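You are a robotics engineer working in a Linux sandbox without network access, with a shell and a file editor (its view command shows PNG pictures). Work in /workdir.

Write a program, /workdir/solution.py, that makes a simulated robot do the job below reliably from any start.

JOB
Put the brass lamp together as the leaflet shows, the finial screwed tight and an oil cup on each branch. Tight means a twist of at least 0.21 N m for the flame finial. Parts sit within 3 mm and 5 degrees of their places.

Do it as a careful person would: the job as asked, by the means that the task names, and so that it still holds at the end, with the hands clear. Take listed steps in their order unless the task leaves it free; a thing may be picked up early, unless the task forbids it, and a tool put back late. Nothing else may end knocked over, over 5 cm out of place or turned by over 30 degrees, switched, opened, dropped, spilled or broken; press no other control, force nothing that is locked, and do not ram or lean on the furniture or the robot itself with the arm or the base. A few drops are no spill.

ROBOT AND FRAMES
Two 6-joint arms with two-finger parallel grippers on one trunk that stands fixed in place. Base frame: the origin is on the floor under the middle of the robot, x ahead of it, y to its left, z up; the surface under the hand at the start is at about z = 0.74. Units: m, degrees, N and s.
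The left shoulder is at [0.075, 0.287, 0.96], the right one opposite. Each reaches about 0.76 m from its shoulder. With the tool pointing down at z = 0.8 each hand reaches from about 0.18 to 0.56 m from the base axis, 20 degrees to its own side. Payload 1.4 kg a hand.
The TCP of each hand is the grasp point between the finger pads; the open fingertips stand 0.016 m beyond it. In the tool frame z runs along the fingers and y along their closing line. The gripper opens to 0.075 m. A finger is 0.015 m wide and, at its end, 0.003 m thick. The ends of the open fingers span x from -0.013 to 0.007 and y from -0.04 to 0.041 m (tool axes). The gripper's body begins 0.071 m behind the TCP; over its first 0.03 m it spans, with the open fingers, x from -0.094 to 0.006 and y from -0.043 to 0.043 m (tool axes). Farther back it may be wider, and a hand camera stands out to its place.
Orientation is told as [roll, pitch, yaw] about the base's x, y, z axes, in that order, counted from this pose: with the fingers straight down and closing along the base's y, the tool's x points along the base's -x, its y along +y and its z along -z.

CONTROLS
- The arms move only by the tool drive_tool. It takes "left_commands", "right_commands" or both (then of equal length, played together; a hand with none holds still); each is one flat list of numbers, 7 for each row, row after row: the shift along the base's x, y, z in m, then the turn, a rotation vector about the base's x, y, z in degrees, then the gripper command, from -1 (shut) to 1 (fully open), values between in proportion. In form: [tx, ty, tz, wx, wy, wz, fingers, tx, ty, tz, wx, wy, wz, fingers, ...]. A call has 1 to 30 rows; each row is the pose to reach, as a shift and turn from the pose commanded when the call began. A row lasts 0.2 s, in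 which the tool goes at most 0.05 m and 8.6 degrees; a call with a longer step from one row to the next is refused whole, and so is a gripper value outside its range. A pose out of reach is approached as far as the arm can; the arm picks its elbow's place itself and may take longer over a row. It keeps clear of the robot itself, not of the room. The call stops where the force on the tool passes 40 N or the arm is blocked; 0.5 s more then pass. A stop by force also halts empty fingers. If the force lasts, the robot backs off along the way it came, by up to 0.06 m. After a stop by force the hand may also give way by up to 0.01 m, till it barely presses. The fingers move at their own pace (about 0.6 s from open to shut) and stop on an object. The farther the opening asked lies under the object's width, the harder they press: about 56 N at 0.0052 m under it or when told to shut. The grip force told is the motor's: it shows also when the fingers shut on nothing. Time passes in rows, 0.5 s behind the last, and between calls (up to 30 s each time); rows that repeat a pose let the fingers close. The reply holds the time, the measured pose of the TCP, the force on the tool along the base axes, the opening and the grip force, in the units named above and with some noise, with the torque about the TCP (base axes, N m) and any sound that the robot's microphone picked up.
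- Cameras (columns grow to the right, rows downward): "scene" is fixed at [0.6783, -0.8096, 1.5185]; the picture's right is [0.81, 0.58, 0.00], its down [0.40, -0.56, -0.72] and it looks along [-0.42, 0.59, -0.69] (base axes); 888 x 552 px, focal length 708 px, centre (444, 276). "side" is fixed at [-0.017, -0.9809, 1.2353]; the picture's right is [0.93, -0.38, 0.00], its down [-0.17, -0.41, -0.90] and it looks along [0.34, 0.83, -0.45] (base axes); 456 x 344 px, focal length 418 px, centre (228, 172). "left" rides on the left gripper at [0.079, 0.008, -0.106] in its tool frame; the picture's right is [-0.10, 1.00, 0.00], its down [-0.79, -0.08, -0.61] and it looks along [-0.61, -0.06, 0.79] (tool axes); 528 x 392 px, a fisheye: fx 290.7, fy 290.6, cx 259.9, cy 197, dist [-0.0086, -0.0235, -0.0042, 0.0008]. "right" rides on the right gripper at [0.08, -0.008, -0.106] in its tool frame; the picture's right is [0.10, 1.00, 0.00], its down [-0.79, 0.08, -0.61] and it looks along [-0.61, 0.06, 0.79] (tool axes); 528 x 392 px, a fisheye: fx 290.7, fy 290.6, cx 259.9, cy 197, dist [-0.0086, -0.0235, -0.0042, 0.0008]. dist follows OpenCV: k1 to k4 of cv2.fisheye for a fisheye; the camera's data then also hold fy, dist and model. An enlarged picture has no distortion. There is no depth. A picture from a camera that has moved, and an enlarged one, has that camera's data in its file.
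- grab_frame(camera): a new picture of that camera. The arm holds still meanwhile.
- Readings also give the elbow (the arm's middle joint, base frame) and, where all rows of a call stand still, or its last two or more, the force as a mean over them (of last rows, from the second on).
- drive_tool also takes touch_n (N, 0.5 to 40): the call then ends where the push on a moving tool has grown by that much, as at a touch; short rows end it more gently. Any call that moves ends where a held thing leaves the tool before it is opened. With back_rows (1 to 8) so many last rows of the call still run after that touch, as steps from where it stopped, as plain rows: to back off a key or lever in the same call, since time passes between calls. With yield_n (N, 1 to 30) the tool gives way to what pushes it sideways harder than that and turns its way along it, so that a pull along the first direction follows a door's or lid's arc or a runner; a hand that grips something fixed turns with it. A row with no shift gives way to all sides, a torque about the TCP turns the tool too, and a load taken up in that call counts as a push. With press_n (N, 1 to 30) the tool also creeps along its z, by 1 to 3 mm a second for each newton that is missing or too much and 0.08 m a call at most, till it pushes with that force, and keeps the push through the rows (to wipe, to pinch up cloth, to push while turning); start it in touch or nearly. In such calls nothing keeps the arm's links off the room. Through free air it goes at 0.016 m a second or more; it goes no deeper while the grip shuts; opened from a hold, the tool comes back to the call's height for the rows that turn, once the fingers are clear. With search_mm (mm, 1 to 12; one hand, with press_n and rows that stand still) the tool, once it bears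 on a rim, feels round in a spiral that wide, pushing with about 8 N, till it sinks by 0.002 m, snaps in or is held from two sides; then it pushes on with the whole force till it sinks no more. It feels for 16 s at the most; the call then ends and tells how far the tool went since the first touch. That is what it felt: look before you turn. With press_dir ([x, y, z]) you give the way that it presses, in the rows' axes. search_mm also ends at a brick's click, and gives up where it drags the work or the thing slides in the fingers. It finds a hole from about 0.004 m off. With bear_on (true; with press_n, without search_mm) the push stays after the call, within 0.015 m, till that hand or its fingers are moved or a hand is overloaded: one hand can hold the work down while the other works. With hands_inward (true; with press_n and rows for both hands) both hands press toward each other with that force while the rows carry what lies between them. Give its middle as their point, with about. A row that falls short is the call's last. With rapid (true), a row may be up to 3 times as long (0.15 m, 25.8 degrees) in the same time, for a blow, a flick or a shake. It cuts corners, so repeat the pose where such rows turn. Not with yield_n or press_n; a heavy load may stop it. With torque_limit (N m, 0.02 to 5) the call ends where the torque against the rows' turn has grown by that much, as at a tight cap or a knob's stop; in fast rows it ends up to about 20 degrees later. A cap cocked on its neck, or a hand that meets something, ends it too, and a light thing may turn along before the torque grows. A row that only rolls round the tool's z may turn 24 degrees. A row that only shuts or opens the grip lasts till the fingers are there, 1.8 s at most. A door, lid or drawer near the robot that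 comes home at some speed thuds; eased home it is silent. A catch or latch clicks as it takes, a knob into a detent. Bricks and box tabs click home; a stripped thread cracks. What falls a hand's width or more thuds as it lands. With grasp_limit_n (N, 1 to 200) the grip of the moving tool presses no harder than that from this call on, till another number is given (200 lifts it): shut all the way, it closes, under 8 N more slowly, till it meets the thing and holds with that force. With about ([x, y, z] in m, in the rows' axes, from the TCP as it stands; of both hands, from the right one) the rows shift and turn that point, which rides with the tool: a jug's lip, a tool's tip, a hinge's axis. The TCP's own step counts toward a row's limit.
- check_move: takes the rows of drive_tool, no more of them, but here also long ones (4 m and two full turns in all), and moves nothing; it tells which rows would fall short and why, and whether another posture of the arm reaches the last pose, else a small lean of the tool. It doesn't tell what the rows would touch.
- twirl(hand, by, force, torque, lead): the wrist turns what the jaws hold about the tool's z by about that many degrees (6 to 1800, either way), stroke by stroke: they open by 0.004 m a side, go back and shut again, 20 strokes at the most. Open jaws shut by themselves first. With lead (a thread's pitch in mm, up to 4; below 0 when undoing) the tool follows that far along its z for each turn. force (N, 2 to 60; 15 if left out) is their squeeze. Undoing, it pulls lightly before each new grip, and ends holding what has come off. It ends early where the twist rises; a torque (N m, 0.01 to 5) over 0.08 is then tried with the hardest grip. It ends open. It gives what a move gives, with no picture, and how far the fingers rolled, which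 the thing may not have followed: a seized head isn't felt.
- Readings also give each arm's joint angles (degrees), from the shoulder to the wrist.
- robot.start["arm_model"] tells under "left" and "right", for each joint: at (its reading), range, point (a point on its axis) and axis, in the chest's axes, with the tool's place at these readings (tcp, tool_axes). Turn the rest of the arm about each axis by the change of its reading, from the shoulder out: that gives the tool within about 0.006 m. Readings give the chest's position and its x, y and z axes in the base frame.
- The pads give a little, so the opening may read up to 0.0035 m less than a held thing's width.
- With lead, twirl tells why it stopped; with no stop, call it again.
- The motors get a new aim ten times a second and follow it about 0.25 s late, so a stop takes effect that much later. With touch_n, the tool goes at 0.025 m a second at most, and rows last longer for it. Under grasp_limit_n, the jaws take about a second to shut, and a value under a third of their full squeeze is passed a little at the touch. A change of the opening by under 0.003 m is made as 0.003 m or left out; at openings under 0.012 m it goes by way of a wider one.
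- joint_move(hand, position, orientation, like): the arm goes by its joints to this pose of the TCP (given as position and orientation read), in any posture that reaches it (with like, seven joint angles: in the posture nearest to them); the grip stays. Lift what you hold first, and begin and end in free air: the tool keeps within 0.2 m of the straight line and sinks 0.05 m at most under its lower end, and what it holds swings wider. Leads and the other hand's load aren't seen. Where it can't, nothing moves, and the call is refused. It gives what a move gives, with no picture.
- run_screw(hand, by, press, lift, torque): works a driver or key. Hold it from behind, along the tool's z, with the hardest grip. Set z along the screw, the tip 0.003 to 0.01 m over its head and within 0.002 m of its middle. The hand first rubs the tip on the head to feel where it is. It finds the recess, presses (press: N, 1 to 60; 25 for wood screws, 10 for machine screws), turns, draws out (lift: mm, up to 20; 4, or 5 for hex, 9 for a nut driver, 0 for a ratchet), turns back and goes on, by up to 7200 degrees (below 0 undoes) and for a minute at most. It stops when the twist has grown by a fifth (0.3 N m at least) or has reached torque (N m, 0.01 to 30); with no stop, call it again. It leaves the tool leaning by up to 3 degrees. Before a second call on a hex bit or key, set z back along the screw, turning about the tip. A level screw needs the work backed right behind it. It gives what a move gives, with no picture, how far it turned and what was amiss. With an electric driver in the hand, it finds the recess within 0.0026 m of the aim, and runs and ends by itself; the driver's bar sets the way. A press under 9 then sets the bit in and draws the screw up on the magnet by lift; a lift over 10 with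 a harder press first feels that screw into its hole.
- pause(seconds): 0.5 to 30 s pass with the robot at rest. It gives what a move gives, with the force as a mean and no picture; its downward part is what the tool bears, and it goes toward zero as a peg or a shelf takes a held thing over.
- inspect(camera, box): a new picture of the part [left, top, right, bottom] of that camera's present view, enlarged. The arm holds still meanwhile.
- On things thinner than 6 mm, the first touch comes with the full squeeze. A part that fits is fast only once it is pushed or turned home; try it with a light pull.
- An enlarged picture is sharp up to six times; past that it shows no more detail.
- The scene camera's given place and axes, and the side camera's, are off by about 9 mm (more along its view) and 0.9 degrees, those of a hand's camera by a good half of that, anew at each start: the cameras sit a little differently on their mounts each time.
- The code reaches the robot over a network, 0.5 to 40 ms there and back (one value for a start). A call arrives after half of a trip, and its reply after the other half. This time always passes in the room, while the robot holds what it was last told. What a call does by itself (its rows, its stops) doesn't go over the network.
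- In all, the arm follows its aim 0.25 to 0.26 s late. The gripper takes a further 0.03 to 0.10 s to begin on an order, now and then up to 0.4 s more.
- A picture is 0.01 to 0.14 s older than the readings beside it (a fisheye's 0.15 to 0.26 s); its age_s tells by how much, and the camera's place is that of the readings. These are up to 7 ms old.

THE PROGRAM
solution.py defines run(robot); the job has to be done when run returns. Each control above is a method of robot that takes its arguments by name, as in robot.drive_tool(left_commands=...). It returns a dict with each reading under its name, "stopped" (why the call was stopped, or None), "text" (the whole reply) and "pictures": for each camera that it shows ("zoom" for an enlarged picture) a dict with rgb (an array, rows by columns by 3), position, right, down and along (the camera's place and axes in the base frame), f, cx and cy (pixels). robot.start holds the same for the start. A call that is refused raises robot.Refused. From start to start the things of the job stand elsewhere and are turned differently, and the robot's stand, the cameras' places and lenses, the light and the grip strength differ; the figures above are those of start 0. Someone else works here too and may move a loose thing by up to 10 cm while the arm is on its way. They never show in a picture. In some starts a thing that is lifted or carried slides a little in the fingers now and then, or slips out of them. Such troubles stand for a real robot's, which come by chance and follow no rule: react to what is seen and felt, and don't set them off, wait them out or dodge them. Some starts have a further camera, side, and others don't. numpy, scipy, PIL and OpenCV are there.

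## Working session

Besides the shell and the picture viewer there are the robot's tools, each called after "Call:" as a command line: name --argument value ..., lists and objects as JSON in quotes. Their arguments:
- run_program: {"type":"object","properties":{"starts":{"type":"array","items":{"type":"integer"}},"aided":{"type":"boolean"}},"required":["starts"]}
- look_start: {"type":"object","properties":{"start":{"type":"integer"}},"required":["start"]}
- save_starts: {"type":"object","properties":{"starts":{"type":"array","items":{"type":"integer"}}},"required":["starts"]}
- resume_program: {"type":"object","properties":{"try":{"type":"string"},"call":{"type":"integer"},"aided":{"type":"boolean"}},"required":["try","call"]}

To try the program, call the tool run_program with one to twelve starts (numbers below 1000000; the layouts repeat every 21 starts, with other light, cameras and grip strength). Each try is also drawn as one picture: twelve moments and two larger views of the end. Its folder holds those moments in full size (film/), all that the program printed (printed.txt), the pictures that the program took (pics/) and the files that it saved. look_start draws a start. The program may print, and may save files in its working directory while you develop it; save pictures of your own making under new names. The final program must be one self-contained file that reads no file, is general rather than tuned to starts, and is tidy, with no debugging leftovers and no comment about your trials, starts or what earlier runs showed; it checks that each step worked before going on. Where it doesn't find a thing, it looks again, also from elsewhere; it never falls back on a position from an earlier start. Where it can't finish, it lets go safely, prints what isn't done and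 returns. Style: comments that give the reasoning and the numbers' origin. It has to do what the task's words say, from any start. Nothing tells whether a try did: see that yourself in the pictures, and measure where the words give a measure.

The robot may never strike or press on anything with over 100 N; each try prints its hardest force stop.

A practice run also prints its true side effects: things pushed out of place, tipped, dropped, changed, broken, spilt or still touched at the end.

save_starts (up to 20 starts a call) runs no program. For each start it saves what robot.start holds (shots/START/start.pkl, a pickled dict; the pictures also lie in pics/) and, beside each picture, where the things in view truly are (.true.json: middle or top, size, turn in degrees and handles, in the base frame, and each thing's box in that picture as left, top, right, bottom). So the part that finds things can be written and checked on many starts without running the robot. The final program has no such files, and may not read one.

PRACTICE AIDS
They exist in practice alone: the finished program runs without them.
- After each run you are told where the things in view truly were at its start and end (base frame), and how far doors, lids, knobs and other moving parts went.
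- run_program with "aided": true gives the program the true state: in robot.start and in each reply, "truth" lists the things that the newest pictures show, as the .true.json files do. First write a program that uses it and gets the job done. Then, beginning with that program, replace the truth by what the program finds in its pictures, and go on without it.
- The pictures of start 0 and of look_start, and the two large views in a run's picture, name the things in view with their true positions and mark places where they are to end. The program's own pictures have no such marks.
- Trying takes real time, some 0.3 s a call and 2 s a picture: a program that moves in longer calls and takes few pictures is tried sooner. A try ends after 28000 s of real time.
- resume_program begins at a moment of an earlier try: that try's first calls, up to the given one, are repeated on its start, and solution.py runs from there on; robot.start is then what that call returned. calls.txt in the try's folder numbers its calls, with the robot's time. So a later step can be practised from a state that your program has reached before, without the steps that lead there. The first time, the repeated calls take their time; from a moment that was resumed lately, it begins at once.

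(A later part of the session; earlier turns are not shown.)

Call:
run_program --starts '[145,146,147,148,149,150,151,152,153,154,155,156]'

```text
start 145: the program ran to its end; ended at 1396 s after 1347 calls; force stops 0; side effects: none; picture: runs/042_start145/film.png
truly, at the start (base frame, m): lamp foot middle [0.45, -0.29, 0.849], turned -95.0 degrees; drip dish middle [0.519, -0.127, 0.75], turned -86.0 degrees; stout lamp stem middle [0.349, -0.064, 0.76], turned -19.0 degrees; branch ring middle [0.334, 0.045, 0.749], turned -92.0 degrees; slim lamp stem middle [0.467, 0.131, 0.765], turned 178.0 degrees; star oil bowl middle [0.586, 0.018, 0.753], turned 41.0 degrees; lamp bead middle [0.44, 0.042, 0.747], turned -69.0 degrees; lamp branch middle [0.325, -0.456, 0.748], turned -89.0 degrees; small oil cup middle [0.616, -0.318, 0.754], turned -154.0 degrees; lamp branch middle [0.291, -0.665, 0.748], turned -80.0 degrees; small oil cup middle [0.406, -0.425, 0.754], turned -51.0 degrees; lamp branch middle [0.444, -0.64, 0.748], turned -60.0 degrees; small oil cup middle [0.4, -0.538, 0.754], turned -164.0 degrees; lamp branch middle [0.31, -0.299, 0.753], turned 100.0 degrees; small oil cup middle [0.567, -0.711, 0.754], turned -144.0 degrees; flame finial middle [0.611, -0.192, 0.749], turned 47.0 degrees
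truly, at the end (base frame, m): lamp foot middle [0.45, -0.29, 0.849], turned -96.0 degrees; drip dish middle [0.451, -0.29, 0.79], turned -37.0 degrees; stout lamp stem middle [0.451, -0.29, 0.82], turned -83.0 degrees; branch ring middle [0.451, -0.289, 0.849], turned 93.0 degrees; slim lamp stem middle [0.451, -0.29, 0.883], turned -50.0 degrees; star oil bowl middle [0.45, -0.29, 0.921], turned 32.0 degrees; lamp bead middle [0.45, -0.29, 0.941], turned -114.0 degrees; lamp branch middle [0.448, -0.238, 0.864], turned 93.0 degrees; small oil cup middle [0.456, -0.371, 0.89], turned -165.0 degrees; lamp branch middle [0.4, -0.292, 0.864], turned -177.0 degrees; small oil cup middle [0.447, -0.208, 0.89], turned -124.0 degrees; lamp branch middle [0.502, -0.287, 0.864], turned 3.0 degrees; small oil cup middle [0.371, -0.293, 0.89], turned -165.0 degrees; lamp branch middle [0.454, -0.341, 0.864], turned -87.0 degrees; small oil cup middle [0.532, -0.286, 0.89], turned -150.0 degrees; flame finial middle [0.45, -0.29, 0.978], turned 14.0 degrees
The lamp is together and its finial is tight.

start 146: the program ran to its end; ended at 1635 s after 1568 calls; force stops 0; side effects: none; picture: runs/042_start146/film.png
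truly, at the start (base frame, m): lamp foot middle [0.478, -0.052, 0.849], turned -74.0 degrees; drip dish middle [0.556, 0.159, 0.75], turned -55.0 degrees; stout lamp stem middle [0.403, 0.077, 0.76], turned 85.0 degrees; branch ring middle [0.415, 0.196, 0.749], turned -74.0 degrees; slim lamp stem middle [0.424, 0.416, 0.765], turned 66.0 degrees; star oil bowl middle [0.602, 0.38, 0.753], turned 178.0 degrees; lamp bead middle [0.534, 0.282, 0.747], turned -164.0 degrees; lamp branch middle [0.386, -0.387, 0.748], turned -131.0 degrees; small oil cup middle [0.667, -0.051, 0.754], turned -138.0 degrees; lamp branch middle [0.734, -0.206, 0.748], turned 163.0 degrees; small oil cup middle [0.693, -0.398, 0.754], turned 24.0 degrees; lamp branch middle [0.535, -0.293, 0.768], turned -11.0 degrees; small oil cup middle [0.404, -0.287, 0.754], turned 33.0 degrees; lamp branch middle [0.41, -0.532, 0.748], turned 43.0 degrees; small oil cup middle [0.525, -0.449, 0.754], turned -29.0 degrees; flame finial middle [0.424, -0.204, 0.749], turned 12.0 degrees
truly, at the end (base frame, m): lamp foot middle [0.478, -0.052, 0.849], turned -74.0 degrees; drip dish middle [0.478, -0.052, 0.79], turned -39.0 degrees; stout lamp stem middle [0.478, -0.052, 0.82], turned 105.0 degrees; branch ring middle [0.478, -0.052, 0.849], turned -37.0 degrees; slim lamp stem middle [0.478, -0.052, 0.883], turned 89.0 degrees; star oil bowl middle [0.478, -0.052, 0.921], turned 146.0 degrees; lamp bead middle [0.477, -0.052, 0.941], turned -168.0 degrees; lamp branch middle [0.447, -0.093, 0.864], turned -127.0 degrees; small oil cup middle [0.413, -0.004, 0.89], turned -97.0 degrees; lamp branch middle [0.509, -0.011, 0.864], turned 53.0 degrees; small oil cup middle [0.528, 0.013, 0.89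], turned 24.0 degrees; lamp branch middle [0.52, -0.082, 0.864], turned -37.0 degrees; small oil cup middle [0.544, -0.1, 0.89], turned 130.0 degrees; lamp branch middle [0.437, -0.021, 0.864], turned 143.0 degrees; small oil cup middle [0.43, -0.116, 0.89], turned 14.0 degrees; flame finial middle [0.478, -0.052, 0.978], turned 43.0 degrees
Mishap in fitting a branch: a pose is out of the right arm's reach.
Mishap in fitting a branch: the right arm was stopped: stopped in row 7 (right hand): the held thing left the tool; the commanded pose is now the measured one.
The lamp is together and its finial is tight.

start 147: the program ran to its end; ended at 1290 s after 1340 calls; force stops 0; side effects: none; picture: runs/042_start147/film.png
truly, at the start (base frame, m): lamp foot middle [0.293, -0.113, 0.849], turned 173.0 degrees; drip dish middle [0.48, 0.073, 0.75], turned -162.0 degrees; stout lamp stem middle [0.252, 0.227, 0.76], turned -108.0 degrees; branch ring middle [0.364, 0.075, 0.749], turned 166.0 degrees; slim lamp stem middle [0.486, -0.074, 0.765], turned 49.0 degrees; star oil bowl middle [0.413, 0.248, 0.753], turned -13.0 degrees; lamp bead middle [0.301, 0.322, 0.747], turned 110.0 degrees; lamp branch middle [0.587, -0.21, 0.748], turned -106.0 degrees; small oil cup middle [0.49, -0.145, 0.754], turned -30.0 degrees; lamp branch middle [0.486, -0.243, 0.748], turned -54.0 degrees; small oil cup middle [0.239, -0.256, 0.754], turned 56.0 degrees; lamp branch middle [0.335, -0.224, 0.753], turned 179.0 degrees; small oil cup middle [0.29, -0.555, 0.754], turned 54.0 degrees; lamp branch middle [0.547, -0.363, 0.748], turned -45.0 degrees; small oil cup middle [0.239, -0.427, 0.754], turned -44.0 degrees; flame finial middle [0.514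, 0.255, 0.749], turned 170.0 degrees
truly, at the end (base frame, m): lamp foot middle [0.294, -0.113, 0.849], turned 173.0 degrees; drip dish middle [0.294, -0.114, 0.79], turned 139.0 degrees; stout lamp stem middle [0.294, -0.113, 0.82], turned -87.0 degrees; branch ring middle [0.294, -0.113, 0.849], turned -56.0 degrees; slim lamp stem middle [0.294, -0.113, 0.883], turned -112.0 degrees; star oil bowl middle [0.294, -0.114, 0.921], turned 6.0 degrees; lamp bead middle [0.294, -0.113, 0.941], turned -31.0 degrees; lamp branch middle [0.252, -0.142, 0.864], turned -146.0 degrees; small oil cup middle [0.249, -0.046, 0.89], turned -50.0 degrees; lamp branch middle [0.265, -0.07, 0.864], turned 124.0 degrees; small oil cup middle [0.362, -0.067, 0.89], turned -24.0 degrees; lamp branch middle [0.337, -0.084, 0.864], turned 34.0 degrees; small oil cup middle [0.34, -0.18, 0.89], turned 51.0 degrees; lamp branch middle [0.323, -0.155, 0.864], turned -56.0 degrees; small oil cup middle [0.226, -0.158, 0.89], turned -153.0 degrees; flame finial middle [0.294, -0.113, 0.978], turned 0.0 degrees
Mishap in fitting a cup: the cup is not where it was.
The lamp is together and its finial is tight.

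start 148: the program ran to its end; ended at 1515 s after 1478 calls; force stops 0; side effects: none; picture: runs/042_start148/film.png
truly, at the start (base frame, m): lamp foot middle [0.501, 0.038, 0.849], turned 75.0 degrees; drip dish middle [0.513, 0.278, 0.75], turned -7.0 degrees; stout lamp stem middle [0.365, 0.032, 0.76], turned 136.0 degrees; branch ring middle [0.361, 0.117, 0.749], turned 176.0 degrees; slim lamp stem middle [0.383, 0.296, 0.765], turned 48.0 degrees; star oil bowl middle [0.59, 0.423, 0.753], turned 38.0 degrees; lamp bead middle [0.444, 0.377, 0.747], turned -165.0 degrees; lamp branch middle [0.393, 0.206, 0.748], turned -4.0 degrees; small oil cup middle [0.708, 0.046, 0.754], turned 167.0 degrees; lamp branch middle [0.419, -0.264, 0.748], turned -1.0 degrees; small oil cup middle [0.648, -0.328, 0.754], turned -159.0 degrees; lamp branch middle [0.513, -0.171, 0.767], turned 10.0 degrees; small oil cup middle [0.382, -0.393, 0.754], turned 1.0 degrees; lamp branch middle [0.432, -0.183, 0.748], turned -159.0 degrees; small oil cup middle [0.376, -0.113, 0.754], turned -179.0 degrees; flame finial middle [0.7, -0.185, 0.749], turned -1.0 degrees
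truly, at the end (base frame, m): lamp foot middle [0.501, 0.038, 0.849], turned 74.0 degrees; drip dish middle [0.501, 0.038, 0.79], turned -53.0 degrees; stout lamp stem middle [0.501, 0.037, 0.82], turned 137.0 degrees; branch ring middle [0.5, 0.038, 0.849], turned -63.0 degrees; slim lamp stem middle [0.501, 0.038, 0.883], turned 148.0 degrees; star oil bowl middle [0.501, 0.038, 0.921], turned 4.0 degrees; lamp bead middle [0.501, 0.038, 0.941], turned -143.0 degrees; lamp branch middle [0.546, 0.061, 0.864], turned 27.0 degrees; small oil cup middle [0.538, -0.034, 0.89], turned 158.0 degrees; lamp branch middle [0.524, -0.008, 0.864], turned -63.0 degrees; small oil cup middle [0.429, 0.001, 0.89], turned -109.0 degrees; lamp branch middle [0.478, 0.084, 0.864], turned 117.0 degrees; small oil cup middle [0.573, 0.074, 0.89], turned -42.0 degrees; lamp branch middle [0.455, 0.015, 0.864], turned -153.0 degrees; small oil cup middle [0.465, 0.11, 0.89], turned 153.0 degrees; flame finial middle [0.501, 0.038, 0.978], turned 144.0 degrees
Mishap in fitting a branch: the left arm was stopped: stopped in row 6 (left hand): the held thing left the tool; the commanded pose is now the measured one.
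The lamp is together and its finial is tight.

start 149: the program ran to its end; ended at 1560 s after 1541 calls; force stops 0; side effects: none; picture: runs/042_start149/film.png
truly, at the start (base frame, m): lamp foot middle [0.45, 0.09, 0.849], turned -90.0 degrees; drip dish middle [0.529, 0.25, 0.75], turned 16.0 degrees; stout lamp stem middle [0.422, 0.359, 0.76], turned -62.0 degrees; branch ring middle [0.405, 0.276, 0.749], turned -38.0 degrees; slim lamp stem middle [0.325, 0.237, 0.765], turned -41.0 degrees; star oil bowl middle [0.548, 0.407, 0.753], turned -98.0 degrees; lamp bead middle [0.332, 0.382, 0.747], turned -39.0 degrees; lamp branch middle [0.337, -0.277, 0.748], turned 28.0 degrees; small oil cup middle [0.62, -0.257, 0.754], turned 172.0 degrees; lamp branch middle [0.439, -0.253, 0.748], turned -2.0 degrees; small oil cup middle [0.583, 0.056, 0.754], turned -63.0 degrees; lamp branch middle [0.343, 0.073, 0.748], turned -93.0 degrees; small oil cup middle [0.336, -0.183, 0.754], turned -86.0 degrees; lamp branch middle [0.389, -0.095, 0.748], turned 131.0 degrees; small oil cup middle [0.727, -0.041, 0.754], turned -44.0 degrees; flame finial middle [0.64, 0.14, 0.749], turned 178.0 degrees
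truly, at the end (base frame, m): lamp foot middle [0.45, 0.09, 0.849], turned -90.0 degrees; drip dish middle [0.451, 0.09, 0.79], turned -57.0 degrees; stout lamp stem middle [0.451, 0.09, 0.82], turned -64.0 degrees; branch ring middle [0.451, 0.09, 0.849], turned 178.0 degrees; slim lamp stem middle [0.45, 0.09, 0.883], turned 89.0 degrees; star oil bowl middle [0.451, 0.09, 0.921], turned -127.0 degrees; lamp bead middle [0.451, 0.09, 0.941], turned -128.0 degrees; lamp branch middle [0.502, 0.088, 0.864], turned -2.0 degrees; small oil cup middle [0.449, 0.009, 0.89], turned -109.0 degrees; lamp branch middle [0.453, 0.141, 0.864], turned 88.0 degrees; small oil cup middle [0.454, 0.171, 0.89], turned -128.0 degrees; lamp branch middle [0.399, 0.092, 0.864], turned 178.0 degrees; small oil cup middle [0.37, 0.092, 0.89], turned -38.0 degrees; lamp branch middle [0.449, 0.038, 0.864], turned -92.0 degrees; small oil cup middle [0.532, 0.087, 0.89], turned 35.0 degrees; flame finial middle [0.45, 0.09, 0.978], turned 58.0 degrees
Mishap in fitting a bead: the bead is not where it was.
The lamp is together and its finial is tight.

start 150: the program ran to its end; ended at 1409 s after 1405 calls; force stops 0; side effects: none; picture: runs/042_start150/film.png
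truly, at the start (base frame, m): lamp foot middle [0.388, -0.106, 0.849], turned -93.0 degrees; drip dish middle [0.544, 0.038, 0.75], turned 101.0 degrees; stout lamp stem middle [0.269, 0.068, 0.76], turned -4.0 degrees; branch ring middle [0.423, 0.243, 0.749], turned -14.0 degrees; slim lamp stem middle [0.562, 0.239, 0.765], turned -179.0 degrees; star oil bowl middle [0.378, 0.083, 0.753], turned 62.0 degrees; lamp bead middle [0.337, 0.239, 0.747], turned 76.0 degrees; lamp branch middle [0.537, -0.107, 0.748], turned 19.0 degrees; small oil cup middle [0.255, -0.103, 0.754], turned -10.0 degrees; lamp branch middle [0.425, -0.348, 0.767], turned 39.0 degrees; small oil cup middle [0.287, -0.303, 0.754], turned -62.0 degrees; lamp branch middle [0.515, -0.454, 0.748], turned 174.0 degrees; small oil cup middle [0.359, -0.522, 0.754], turned 75.0 degrees; lamp branch middle [0.299, -0.413, 0.748], turned -30.0 degrees; small oil cup middle [0.571, -0.264, 0.754], turned 66.0 degrees; flame finial middle [0.311, -0.229, 0.749], turned -97.0 degrees
truly, at the end (base frame, m): lamp foot middle [0.388, -0.106, 0.849], turned -93.0 degrees; drip dish middle [0.388, -0.106, 0.79], turned 127.0 degrees; stout lamp stem middle [0.388, -0.106, 0.82], turned 53.0 degrees; branch ring middle [0.388, -0.106, 0.849], turned -98.0 degrees; slim lamp stem middle [0.388, -0.106, 0.883], turned 53.0 degrees; star oil bowl middle [0.388, -0.106, 0.921], turned 90.0 degrees; lamp bead middle [0.388, -0.106, 0.941], turned 13.0 degrees; lamp branch middle [0.338, -0.098, 0.864], turned 172.0 degrees; small oil cup middle [0.469, -0.117, 0.89], turned 163.0 degrees; lamp branch middle [0.382, -0.157, 0.864], turned -98.0 degrees; small oil cup middle [0.4, -0.025, 0.89], turned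 -88.0 degrees; lamp branch middle [0.396, -0.055, 0.864], turned 82.0 degrees; small oil cup middle [0.309, -0.094, 0.89], turned 71.0 degrees; lamp branch middle [0.439, -0.113, 0.864], turned -8.0 degrees; small oil cup middle [0.378, -0.186, 0.89], turned 100.0 degrees; flame finial middle [0.388, -0.106, 0.978], turned -48.0 degrees
The lamp is together and its finial is tight.

start 151: the program ran to its end; ended at 1493 s after 1392 calls; force stops 0; side effects: none; picture: runs/042_start151/film.png
truly, at the start (base frame, m): lamp foot middle [0.485, 0.042, 0.849], turned -89.0 degrees; drip dish middle [0.575, 0.21, 0.75], turned -90.0 degrees; stout lamp stem middle [0.47, 0.204, 0.76], turned -175.0 degrees; branch ring middle [0.66, 0.374, 0.749], turned 115.0 degrees; slim lamp stem middle [0.411, 0.316, 0.765], turned -130.0 degrees; star oil bowl middle [0.492, 0.448, 0.753], turned 81.0 degrees; lamp bead middle [0.414, 0.267, 0.747], turned 5.0 degrees; lamp branch middle [0.417, -0.278, 0.748], turned 111.0 degrees; small oil cup middle [0.404, 0.164, 0.754], turned 85.0 degrees; lamp branch middle [0.63, -0.128, 0.767], turned -126.0 degrees; small oil cup middle [0.45, -0.137, 0.754], turned -101.0 degrees; lamp branch middle [0.39, -0.108, 0.748], turned -125.0 degrees; small oil cup middle [0.542, -0.36, 0.754], turned 14.0 degrees; lamp branch middle [0.724, -0.007, 0.748], turned -59.0 degrees; small oil cup middle [0.455, -0.425, 0.754], turned -8.0 degrees; flame finial middle [0.692, 0.201, 0.749], turned 95.0 degrees
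truly, at the end (base frame, m): lamp foot middle [0.485, 0.042, 0.849], turned -89.0 degrees; drip dish middle [0.486, 0.042, 0.79], turned -45.0 degrees; stout lamp stem middle [0.486, 0.042, 0.82], turned 154.0 degrees; branch ring middle [0.485, 0.043, 0.849], turned 30.0 degrees; slim lamp stem middle [0.486, 0.042, 0.883], turned 101.0 degrees; star oil bowl middle [0.485, 0.042, 0.921], turned -28.0 degrees; lamp bead middle [0.485, 0.042, 0.941], turned -6.0 degrees; lamp branch middle [0.53, 0.069, 0.864], turned 30.0 degrees; small oil cup middle [0.556, 0.083, 0.89], turned -58.0 degrees; lamp branch middle [0.46, 0.087, 0.864], turned 120.0 degrees; small oil cup middle [0.445, 0.112, 0.89], turned -125.0 degrees; lamp branch middle [0.511, -0.001, 0.864], turned -60.0 degrees; small oil cup middle [0.527, -0.027, 0.89], turned 79.0 degrees; lamp branch middle [0.441, 0.017, 0.864], turned -150.0 degrees; small oil cup middle [0.415, 0.002, 0.89], turned -8.0 degrees; flame finial middle [0.485, 0.042, 0.978], turned 140.0 degrees
The lamp is together and its finial is tight.

start 152: the program ran to its end; ended at 1487 s after 1454 calls; force stops 0; side effects: none; picture: runs/042_start152/film.png
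truly, at the start (base frame, m): lamp foot middle [0.528, 0.065, 0.849], turned -97.0 degrees; drip dish middle [0.485, 0.224, 0.75], turned -100.0 degrees; stout lamp stem middle [0.345, 0.487, 0.76], turned 14.0 degrees; branch ring middle [0.317, 0.06, 0.749], turned -8.0 degrees; slim lamp stem middle [0.341, 0.228, 0.765], turned -113.0 degrees; star oil bowl middle [0.437, 0.486, 0.753], turned -176.0 degrees; lamp bead middle [0.624, 0.316, 0.747], turned -127.0 degrees; lamp branch middle [0.588, -0.31, 0.748], turned 19.0 degrees; small oil cup middle [0.463, -0.362, 0.754], turned -148.0 degrees; lamp branch middle [0.47, -0.176, 0.767], turned -10.0 degrees; small oil cup middle [0.399, 0.091, 0.754], turned 98.0 degrees; lamp branch middle [0.635, -0.07, 0.753], turned 11.0 degrees; small oil cup middle [0.348, -0.201, 0.754], turned -109.0 degrees; lamp branch middle [0.345, -0.056, 0.748], turned 129.0 degrees; small oil cup middle [0.41, -0.084, 0.754], turned 33.0 degrees; flame finial middle [0.615, 0.206, 0.749], turned -76.0 degrees
truly, at the end (base frame, m): lamp foot middle [0.528, 0.065, 0.849], turned -98.0 degrees; drip dish middle [0.529, 0.064, 0.79], turned 179.0 degrees; stout lamp stem middle [0.529, 0.065, 0.82], turned 0.0 degrees; branch ring middle [0.529, 0.065, 0.849], turned -61.0 degrees; slim lamp stem middle [0.528, 0.065, 0.883], turned -155.0 degrees; star oil bowl middle [0.528, 0.065, 0.921], turned 176.0 degrees; lamp bead middle [0.528, 0.065, 0.941], turned 169.0 degrees; lamp branch middle [0.504, 0.11, 0.864], turned 119.0 degrees; small oil cup middle [0.568, -0.006, 0.89], turned -109.0 degrees; lamp branch middle [0.553, 0.02, 0.864], turned -61.0 degrees; small oil cup middle [0.458, 0.027, 0.89], turned 58.0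 degrees; lamp branch middle [0.484, 0.04, 0.864], turned -151.0 degrees; small oil cup middle [0.491, 0.136, 0.89], turned -76.0 degrees; lamp branch middle [0.574, 0.089, 0.864], turned 28.0 degrees; small oil cup middle [0.6, 0.103, 0.89], turned -29.0 degrees; flame finial middle [0.528, 0.065, 0.978], turned 50.0 degrees
Mishap in fitting a finial: the left arm was stopped: stopped in row 7 (left hand): the held thing left the tool; the commanded pose is now the measured one.
Mishap in fitting a cup: the cup is not where it was.
The lamp is together and its finial is tight.

start 153: the program ran to its end; ended at 1679 s after 1696 calls; force stops 0; side effects: none; picture: runs/042_start153/film.png
truly, at the start (base frame, m): lamp foot middle [0.45, -0.11, 0.849], turned -90.0 degrees; drip dish middle [0.611, 0.067, 0.75], turned -108.0 degrees; stout lamp stem middle [0.459, 0.131, 0.76], turned 8.0 degrees; branch ring middle [0.434, 0.024, 0.749], turned 163.0 degrees; slim lamp stem middle [0.32, -0.113, 0.765], turned 141.0 degrees; star oil bowl middle [0.612, 0.201, 0.753], turned 96.0 degrees; lamp bead middle [0.383, 0.299, 0.747], turned -9.0 degrees; lamp branch middle [0.415, -0.444, 0.753], turned -96.0 degrees; small oil cup middle [0.324, -0.256, 0.754], turned -5.0 degrees; lamp branch middle [0.631, -0.234, 0.748], turned -163.0 degrees; small oil cup middle [0.354, -0.333, 0.754], turned 67.0 degrees; lamp branch middle [0.335, -0.48, 0.748], turned 72.0 degrees; small oil cup middle [0.4, -0.254, 0.754], turned -13.0 degrees; lamp branch middle [0.668, -0.344, 0.748], turned 91.0 degrees; small oil cup middle [0.592, -0.168, 0.754], turned 173.0 degrees; flame finial middle [0.598, -0.049, 0.749], turned -118.0 degrees
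truly, at the end (base frame, m): lamp foot middle [0.45, -0.11, 0.849], turned -90.0 degrees; drip dish middle [0.451, -0.109, 0.79], turned -112.0 degrees; stout lamp stem middle [0.451, -0.11, 0.82], turned -31.0 degrees; branch ring middle [0.451, -0.109, 0.849], turned -91.0 degrees; slim lamp stem middle [0.45, -0.11, 0.883], turned -38.0 degrees; star oil bowl middle [0.45, -0.11, 0.921], turned 44.0 degrees; lamp bead middle [0.451, -0.11, 0.941], turned 3.0 degrees; lamp branch middle [0.451, -0.161, 0.864], turned -91.0 degrees; small oil cup middle [0.453, -0.029, 0.89], turned -10.0 degrees; lamp branch middle [0.452, -0.058, 0.864], turned 89.0 degrees; small oil cup middle [0.532, -0.11, 0.89], turned 17.0 degrees; lamp branch middle [0.399, -0.109, 0.864], turned 179.0 degrees; small oil cup middle [0.451, -0.19, 0.89], turned 6.0 degrees; lamp branch middle [0.502, -0.11, 0.864], turned -1.0 degrees; small oil cup middle [0.37, -0.108, 0.89], turned 103.0 degrees; flame finial middle [0.45, -0.11, 0.978], turned 28.0 degrees
Mishap in fitting a finial: the finial does not go on.
The lamp is together and its finial is tight.

start 154: the program ran to its end; ended at 1569 s after 1522 calls; force stops 0; side effects: none; picture: runs/042_start154/film.png
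truly, at the start (base frame, m): lamp foot middle [0.451, 0.046, 0.849], turned -90.0 degrees; drip dish middle [0.547, 0.211, 0.75], turned 8.0 degrees; stout lamp stem middle [0.428, 0.201, 0.76], turned -97.0 degrees; branch ring middle [0.357, 0.25, 0.749], turned -97.0 degrees; slim lamp stem middle [0.375, 0.427, 0.765], turned 56.0 degrees; star oil bowl middle [0.513, 0.491, 0.753], turned 155.0 degrees; lamp bead middle [0.429, 0.378, 0.747], turned -85.0 degrees; lamp branch middle [0.348, 0.174, 0.748], turned -3.0 degrees; small oil cup middle [0.582, 0.074, 0.754], turned 126.0 degrees; lamp branch middle [0.317, -0.197, 0.748], turned -96.0 degrees; small oil cup middle [0.403, -0.185, 0.754], turned -36.0 degrees; lamp branch middle [0.725, -0.071, 0.748], turned -168.0 degrees; small oil cup middle [0.322, -0.015, 0.754], turned 161.0 degrees; lamp branch middle [0.407, -0.289, 0.748], turned 101.0 degrees; small oil cup middle [0.681, -0.191, 0.754], turned 90.0 degrees; flame finial middle [0.531, 0.363, 0.749], turned 166.0 degrees
truly, at the end (base frame, m): lamp foot middle [0.451, 0.046, 0.849], turned -90.0 degrees; drip dish middle [0.451, 0.046, 0.79], turned 22.0 degrees; stout lamp stem middle [0.451, 0.046, 0.82], turned -101.0 degrees; branch ring middle [0.451, 0.046, 0.849], turned 179.0 degrees; slim lamp stem middle [0.451, 0.046, 0.883], turned -74.0 degrees; star oil bowl middle [0.451, 0.046, 0.921], turned 75.0 degrees; lamp bead middle [0.451, 0.046, 0.941], turned -75.0 degrees; lamp branch middle [0.451, -0.005, 0.864], turned -91.0 degrees; small oil cup middle [0.452, 0.127, 0.89], turned 135.0 degrees; lamp branch middle [0.502, 0.046, 0.864], turned 0.0 degrees; small oil cup middle [0.37, 0.047, 0.89], turned 35.0 degrees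; lamp branch middle [0.4, 0.047, 0.864], turned 179.0 degrees; small oil cup middle [0.451, -0.035, 0.89], turned 131.0 degrees; lamp branch middle [0.452, 0.098, 0.864], turned 89.0 degrees; small oil cup middle [0.532, 0.046, 0.89], turned 122.0 degrees; flame finial middle [0.451, 0.046, 0.978], turned -1.0 degrees
The lamp is together and its finial is tight.

start 155: the program ran to its end; ended at 1501 s after 1452 calls; force stops 0; side effects: none; picture: runs/042_start155/film.png
truly, at the start (base frame, m): lamp foot middle [0.486, -0.028, 0.849], turned -88.0 degrees; drip dish middle [0.49, 0.217, 0.75], turned -116.0 degrees; stout lamp stem middle [0.468, 0.325, 0.76], turned -76.0 degrees; branch ring middle [0.367, 0.143, 0.749], turned -175.0 degrees; slim lamp stem middle [0.414, 0.349, 0.765], turned -171.0 degrees; star oil bowl middle [0.574, 0.367, 0.753], turned 142.0 degrees; lamp bead middle [0.377, 0.271, 0.747], turned -69.0 degrees; lamp branch middle [0.648, 0.11, 0.748], turned 118.0 degrees; small oil cup middle [0.353, -0.177, 0.754], turned 64.0 degrees; lamp branch middle [0.65, -0.259, 0.748], turned 57.0 degrees; small oil cup middle [0.347, -0.428, 0.754], turned 114.0 degrees; lamp branch middle [0.495, -0.264, 0.768], turned 1.0 degrees; small oil cup middle [0.376, -0.303, 0.754], turned -77.0 degrees; lamp branch middle [0.528, -0.335, 0.767], turned 32.0 degrees; small oil cup middle [0.519, -0.418, 0.754], turned 86.0 degrees; flame finial middle [0.632, -0.096, 0.749], turned -28.0 degrees
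truly, at the end (base frame, m): lamp foot middle [0.487, -0.028, 0.849], turned -89.0 degrees; drip dish middle [0.486, -0.028, 0.79], turned 125.0 degrees; stout lamp stem middle [0.487, -0.028, 0.82], turned -167.0 degrees; branch ring middle [0.486, -0.028, 0.849], turned -140.0 degrees; slim lamp stem middle [0.486, -0.028, 0.883], turned -125.0 degrees; star oil bowl middle [0.487, -0.028, 0.921], turned 85.0 degrees; lamp bead middle [0.487, -0.028, 0.941], turned -40.0 degrees; lamp branch middle [0.453, 0.011, 0.864], turned 130.0 degrees; small oil cup middle [0.434, 0.033, 0.89], turned 59.0 degrees; lamp branch middle [0.526, 0.004, 0.864], turned 40.0 degrees; small oil cup middle [0.539, -0.09, 0.89], turned 142.0 degrees; lamp branch middle [0.519, -0.067, 0.864], turned -50.0 degrees; small oil cup middle [0.549, 0.023, 0.89], turned -69.0 degrees; lamp branch middle [0.447, -0.061, 0.864], turned -140.0 degrees; small oil cup middle [0.424, -0.08, 0.89], turned 149.0 degrees; flame finial middle [0.486, -0.028, 0.978], turned 15.0 degrees
The lamp is together and its finial is tight.

start 156: the program ran to its end; ended at 1505 s after 1385 calls; force stops 0; side effects: none; picture: runs/042_start156/film.png
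truly, at the start (base frame, m): lamp foot middle [0.35, -0.11, 0.849], turned -90.0 degrees; drip dish middle [0.384, 0.051, 0.75], turned -87.0 degrees; stout lamp stem middle [0.523, 0.017, 0.76], turned -88.0 degrees; branch ring middle [0.347, 0.328, 0.749], turned 170.0 degrees; slim lamp stem middle [0.218, 0.209, 0.765], turned 93.0 degrees; star oil bowl middle [0.418, 0.193, 0.753], turned -173.0 degrees; lamp bead middle [0.275, 0.128, 0.747], turned 129.0 degrees; lamp branch middle [0.267, 0.033, 0.748], turned -80.0 degrees; small oil cup middle [0.481, -0.054, 0.754], turned -64.0 degrees; lamp branch middle [0.444, -0.384, 0.767], turned -130.0 degrees; small oil cup middle [0.512, -0.492, 0.754], turned -101.0 degrees; lamp branch middle [0.235, -0.113, 0.748], turned -109.0 degrees; small oil cup middle [0.527, -0.145, 0.754], turned 5.0 degrees; lamp branch middle [0.388, -0.576, 0.748], turned 7.0 degrees; small oil cup middle [0.263, -0.374, 0.754], turned 129.0 degrees; flame finial middle [0.53, -0.308, 0.749], turned -111.0 degrees
truly, at the end (base frame, m): lamp foot middle [0.35, -0.11, 0.849], turned -90.0 degrees; drip dish middle [0.35, -0.11, 0.79], turned -97.0 degrees; stout lamp stem middle [0.35, -0.111, 0.82], turned -136.0 degrees; branch ring middle [0.351, -0.11, 0.849], turned 160.0 degrees; slim lamp stem middle [0.35, -0.111, 0.883], turned -63.0 degrees; star oil bowl middle [0.35, -0.11, 0.921], turned -170.0 degrees; lamp bead middle [0.35, -0.11, 0.941], turned 156.0 degrees; lamp branch middle [0.399, -0.128, 0.864], turned -20.0 degrees; small oil cup middle [0.379, -0.034, 0.89], turned -100.0 degrees; lamp branch middle [0.333, -0.158, 0.864], turned -110.0 degrees; small oil cup middle [0.324, -0.186, 0.89], turned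 5.0 degrees; lamp branch middle [0.302, -0.093, 0.864], turned 160.0 degrees; small oil cup middle [0.427, -0.138, 0.89], turned -21.0 degrees; lamp branch middle [0.368, -0.062, 0.864], turned 70.0 degrees; small oil cup middle [0.275, -0.083, 0.89], turned -35.0 degrees; flame finial middle [0.35, -0.11, 0.978], turned 163.0 degrees
Mishap in fitting a bead: the bead is not where it was.
Mishap in tightening the finial: the right arm was stopped: stopped in row 18 (right hand): the held thing left the tool; the commanded pose is now the measured one.
The lamp is together and its finial is tight.
```

```bash
cd /workdir && cp solution.py v/built_042.py && cp -r src v/src_042 && cmp solution.py runs/042_start156/solution.py; cat runs/042_start156/printed.txt; wc -l runs/042_start156/calls.txt; grep -n -i "stop\|left the" runs/042_start156/calls.txt | head; ls runs/042_start156/film; ls runs/042_start156/pics | wc -l
```

```text
Mishap in fitting a bead: the bead is not where it was.
Mishap in tightening the finial: the right arm was stopped: stopped in row 18 (right hand): the held thing left the tool; the commanded pose is now the measured one.
The lamp is together and its finial is tight.
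1385 runs/042_start156/calls.txt
00_0s.png
01_84s.png
02_143s.png
03_271s.png
04_398s.png
05_592s.png
06_713s.png
07_792s.png
08_947s.png
09_1231s.png
10_1373s.png
11_1505s.png
760
```

View /workdir/runs/042_start156/film.png

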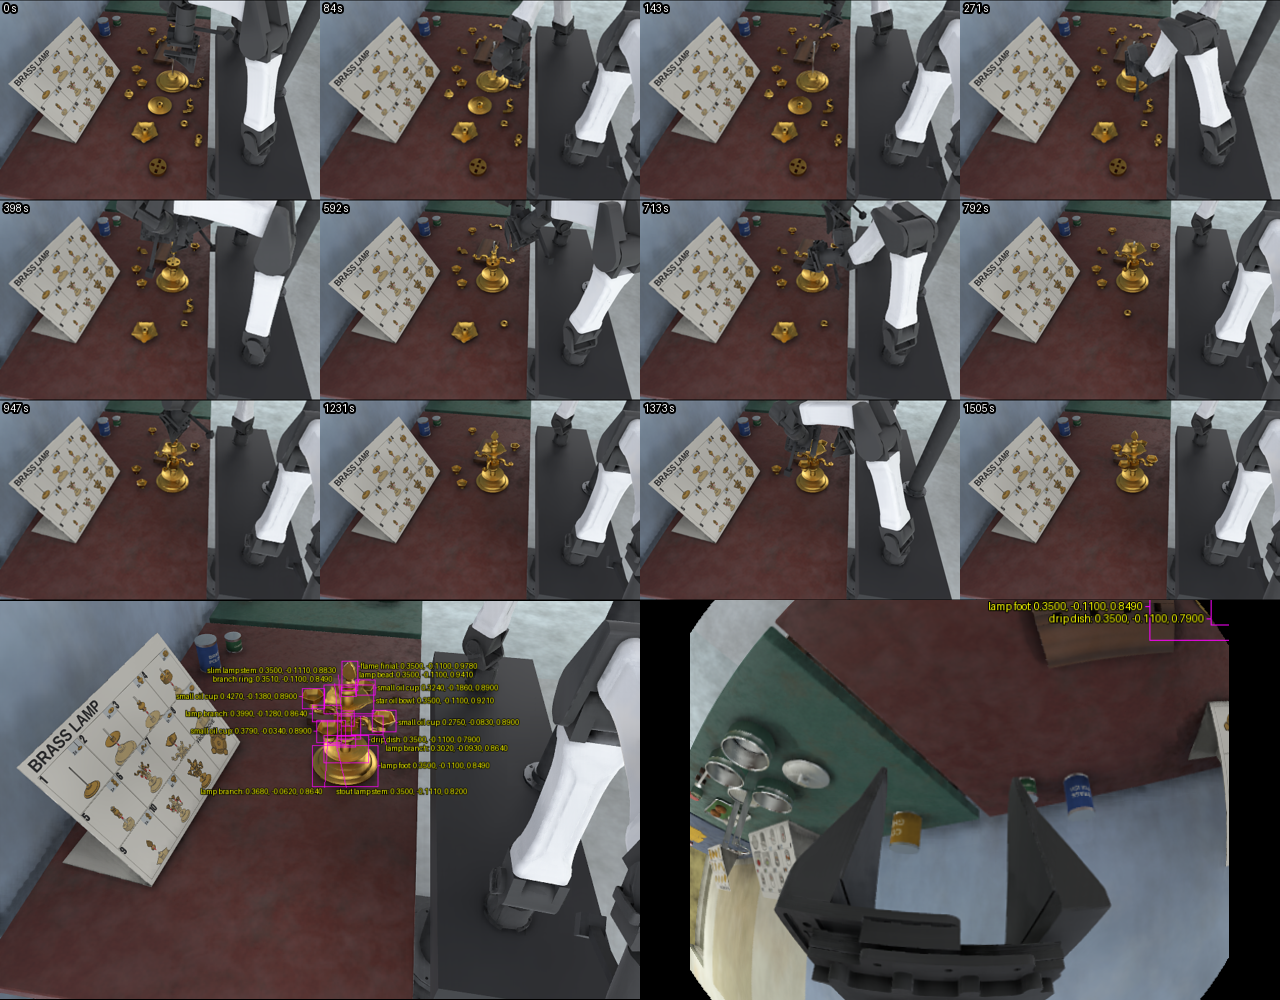

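```bash
cd /workdir && sed -n 1,75p solution.py; cat tools/build.py
```

```text
"""Put the brass lamp together with two soft arms, going by cameras and touch.

The arms' readings are off by millimetres and degrees, while the parts fit with half a millimetre of play. So
each part has a drawn shape that is fitted to the edges in the pictures, and one filter keeps the poses of the
parts, the cameras and the hands. Before a part is lowered, it and its seat are measured in the same pictures.
After each step the cameras check the result; after a mishap the hands are freed, what is lost is looked for,
and the step is planned anew.
"""
import copy
from collections import Counter
from contextlib import contextmanager, suppress
from functools import partial

import cv2
import numpy as np
from scipy.linalg import block_diag
from scipy.spatial import ConvexHull, cKDTree
from scipy.spatial.transform import Rotation

TABLE = 0.74                        # height of the table top, from the task
UP = np.array([0.0, 0.0, 1.0])
DOWN = np.diag([-1.0, 1.0, -1.0])   # the tool's axes at orientation [0, 0, 0]
SIDES = ('left', 'right')


class Trouble(Exception):
    """A step did not work out. The caller may try it another way."""


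class Missing(Trouble):
    """A part was looked for from every side and not found."""


# --- Poses: 4 x 4 matrices, alone or in stacks ---------------------------------------------------------------

def norm(v):
    return np.linalg.norm(v, axis=-1)


def unit(v):
    v = np.asarray(v, float)
    return v / (norm(v)[..., None] + 1e-12)


def rot(v):
    """Rotation matrix of a rotation vector in radians."""
    v = np.asarray(v, float)
    a = np.sqrt((v * v).sum(-1))[..., None, None] + 1e-9
    K = np.zeros(v.shape + (3,))
    K[..., [2, 0, 1], [1, 2, 0]], K[..., [1, 2, 0], [2, 0, 1]] = v, -v
    return np.eye(3) + np.sin(a) / a * K + (1 - np.cos(a)) / (a * a) * (K @ K)


def rotvec(R):
    return Rotation.from_matrix(R).as_rotvec()


def turn(axis, degrees):
    return rot(unit(axis) * np.radians(degrees)[..., None])


def angle(a, b):
    """Degrees between two directions."""
    return np.degrees(np.arccos(np.clip((unit(a) * unit(b)).sum(-1), -1, 1)))


def heading(v):
    return np.degrees(np.arctan2(v[..., 1], v[..., 0]))


def pose(R=np.eye(3), p=(0, 0, 0)):
    T = np.zeros(np.broadcast_shapes(np.shape(R)[:-2], np.shape(p)[:-1]) + (4, 4))
    T[..., :3, :3], T[..., :3, 3], T[..., 3, 3] = R, p, 1
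    return T

"""Join the modules into one file: build.py [out]"""
import re, sys
ORDER = 'kin view shapes dims models belief edges arm space bench grips plan moves turns finding job main'.split()
text = open('/workdir/src/head.txt').read()
for name in ORDER:
    lines = []
    for line in open(f'/workdir/src/{name}.py'):
        if line.rstrip().endswith('# DEV') or re.match(r'from (%s|dev) import' % '|'.join(ORDER), line):
            continue
        lines.append(line.rstrip() + '\n')
    body = ''.join(lines).strip('\n')
    text += body + '\n\n\n'
text = text.rstrip() + '\n'
assert 'DEV' not in text and not re.search(r'(?<![.\w])(log|show)\(', text)
compile(text, 'solution', 'exec')
open(sys.argv[1] if len(sys.argv) > 1 else '/workdir/v/built.py', 'w').write(text)
print(len(text.split('\n')), 'lines; longest', max(map(len, text.split('\n'))))
```

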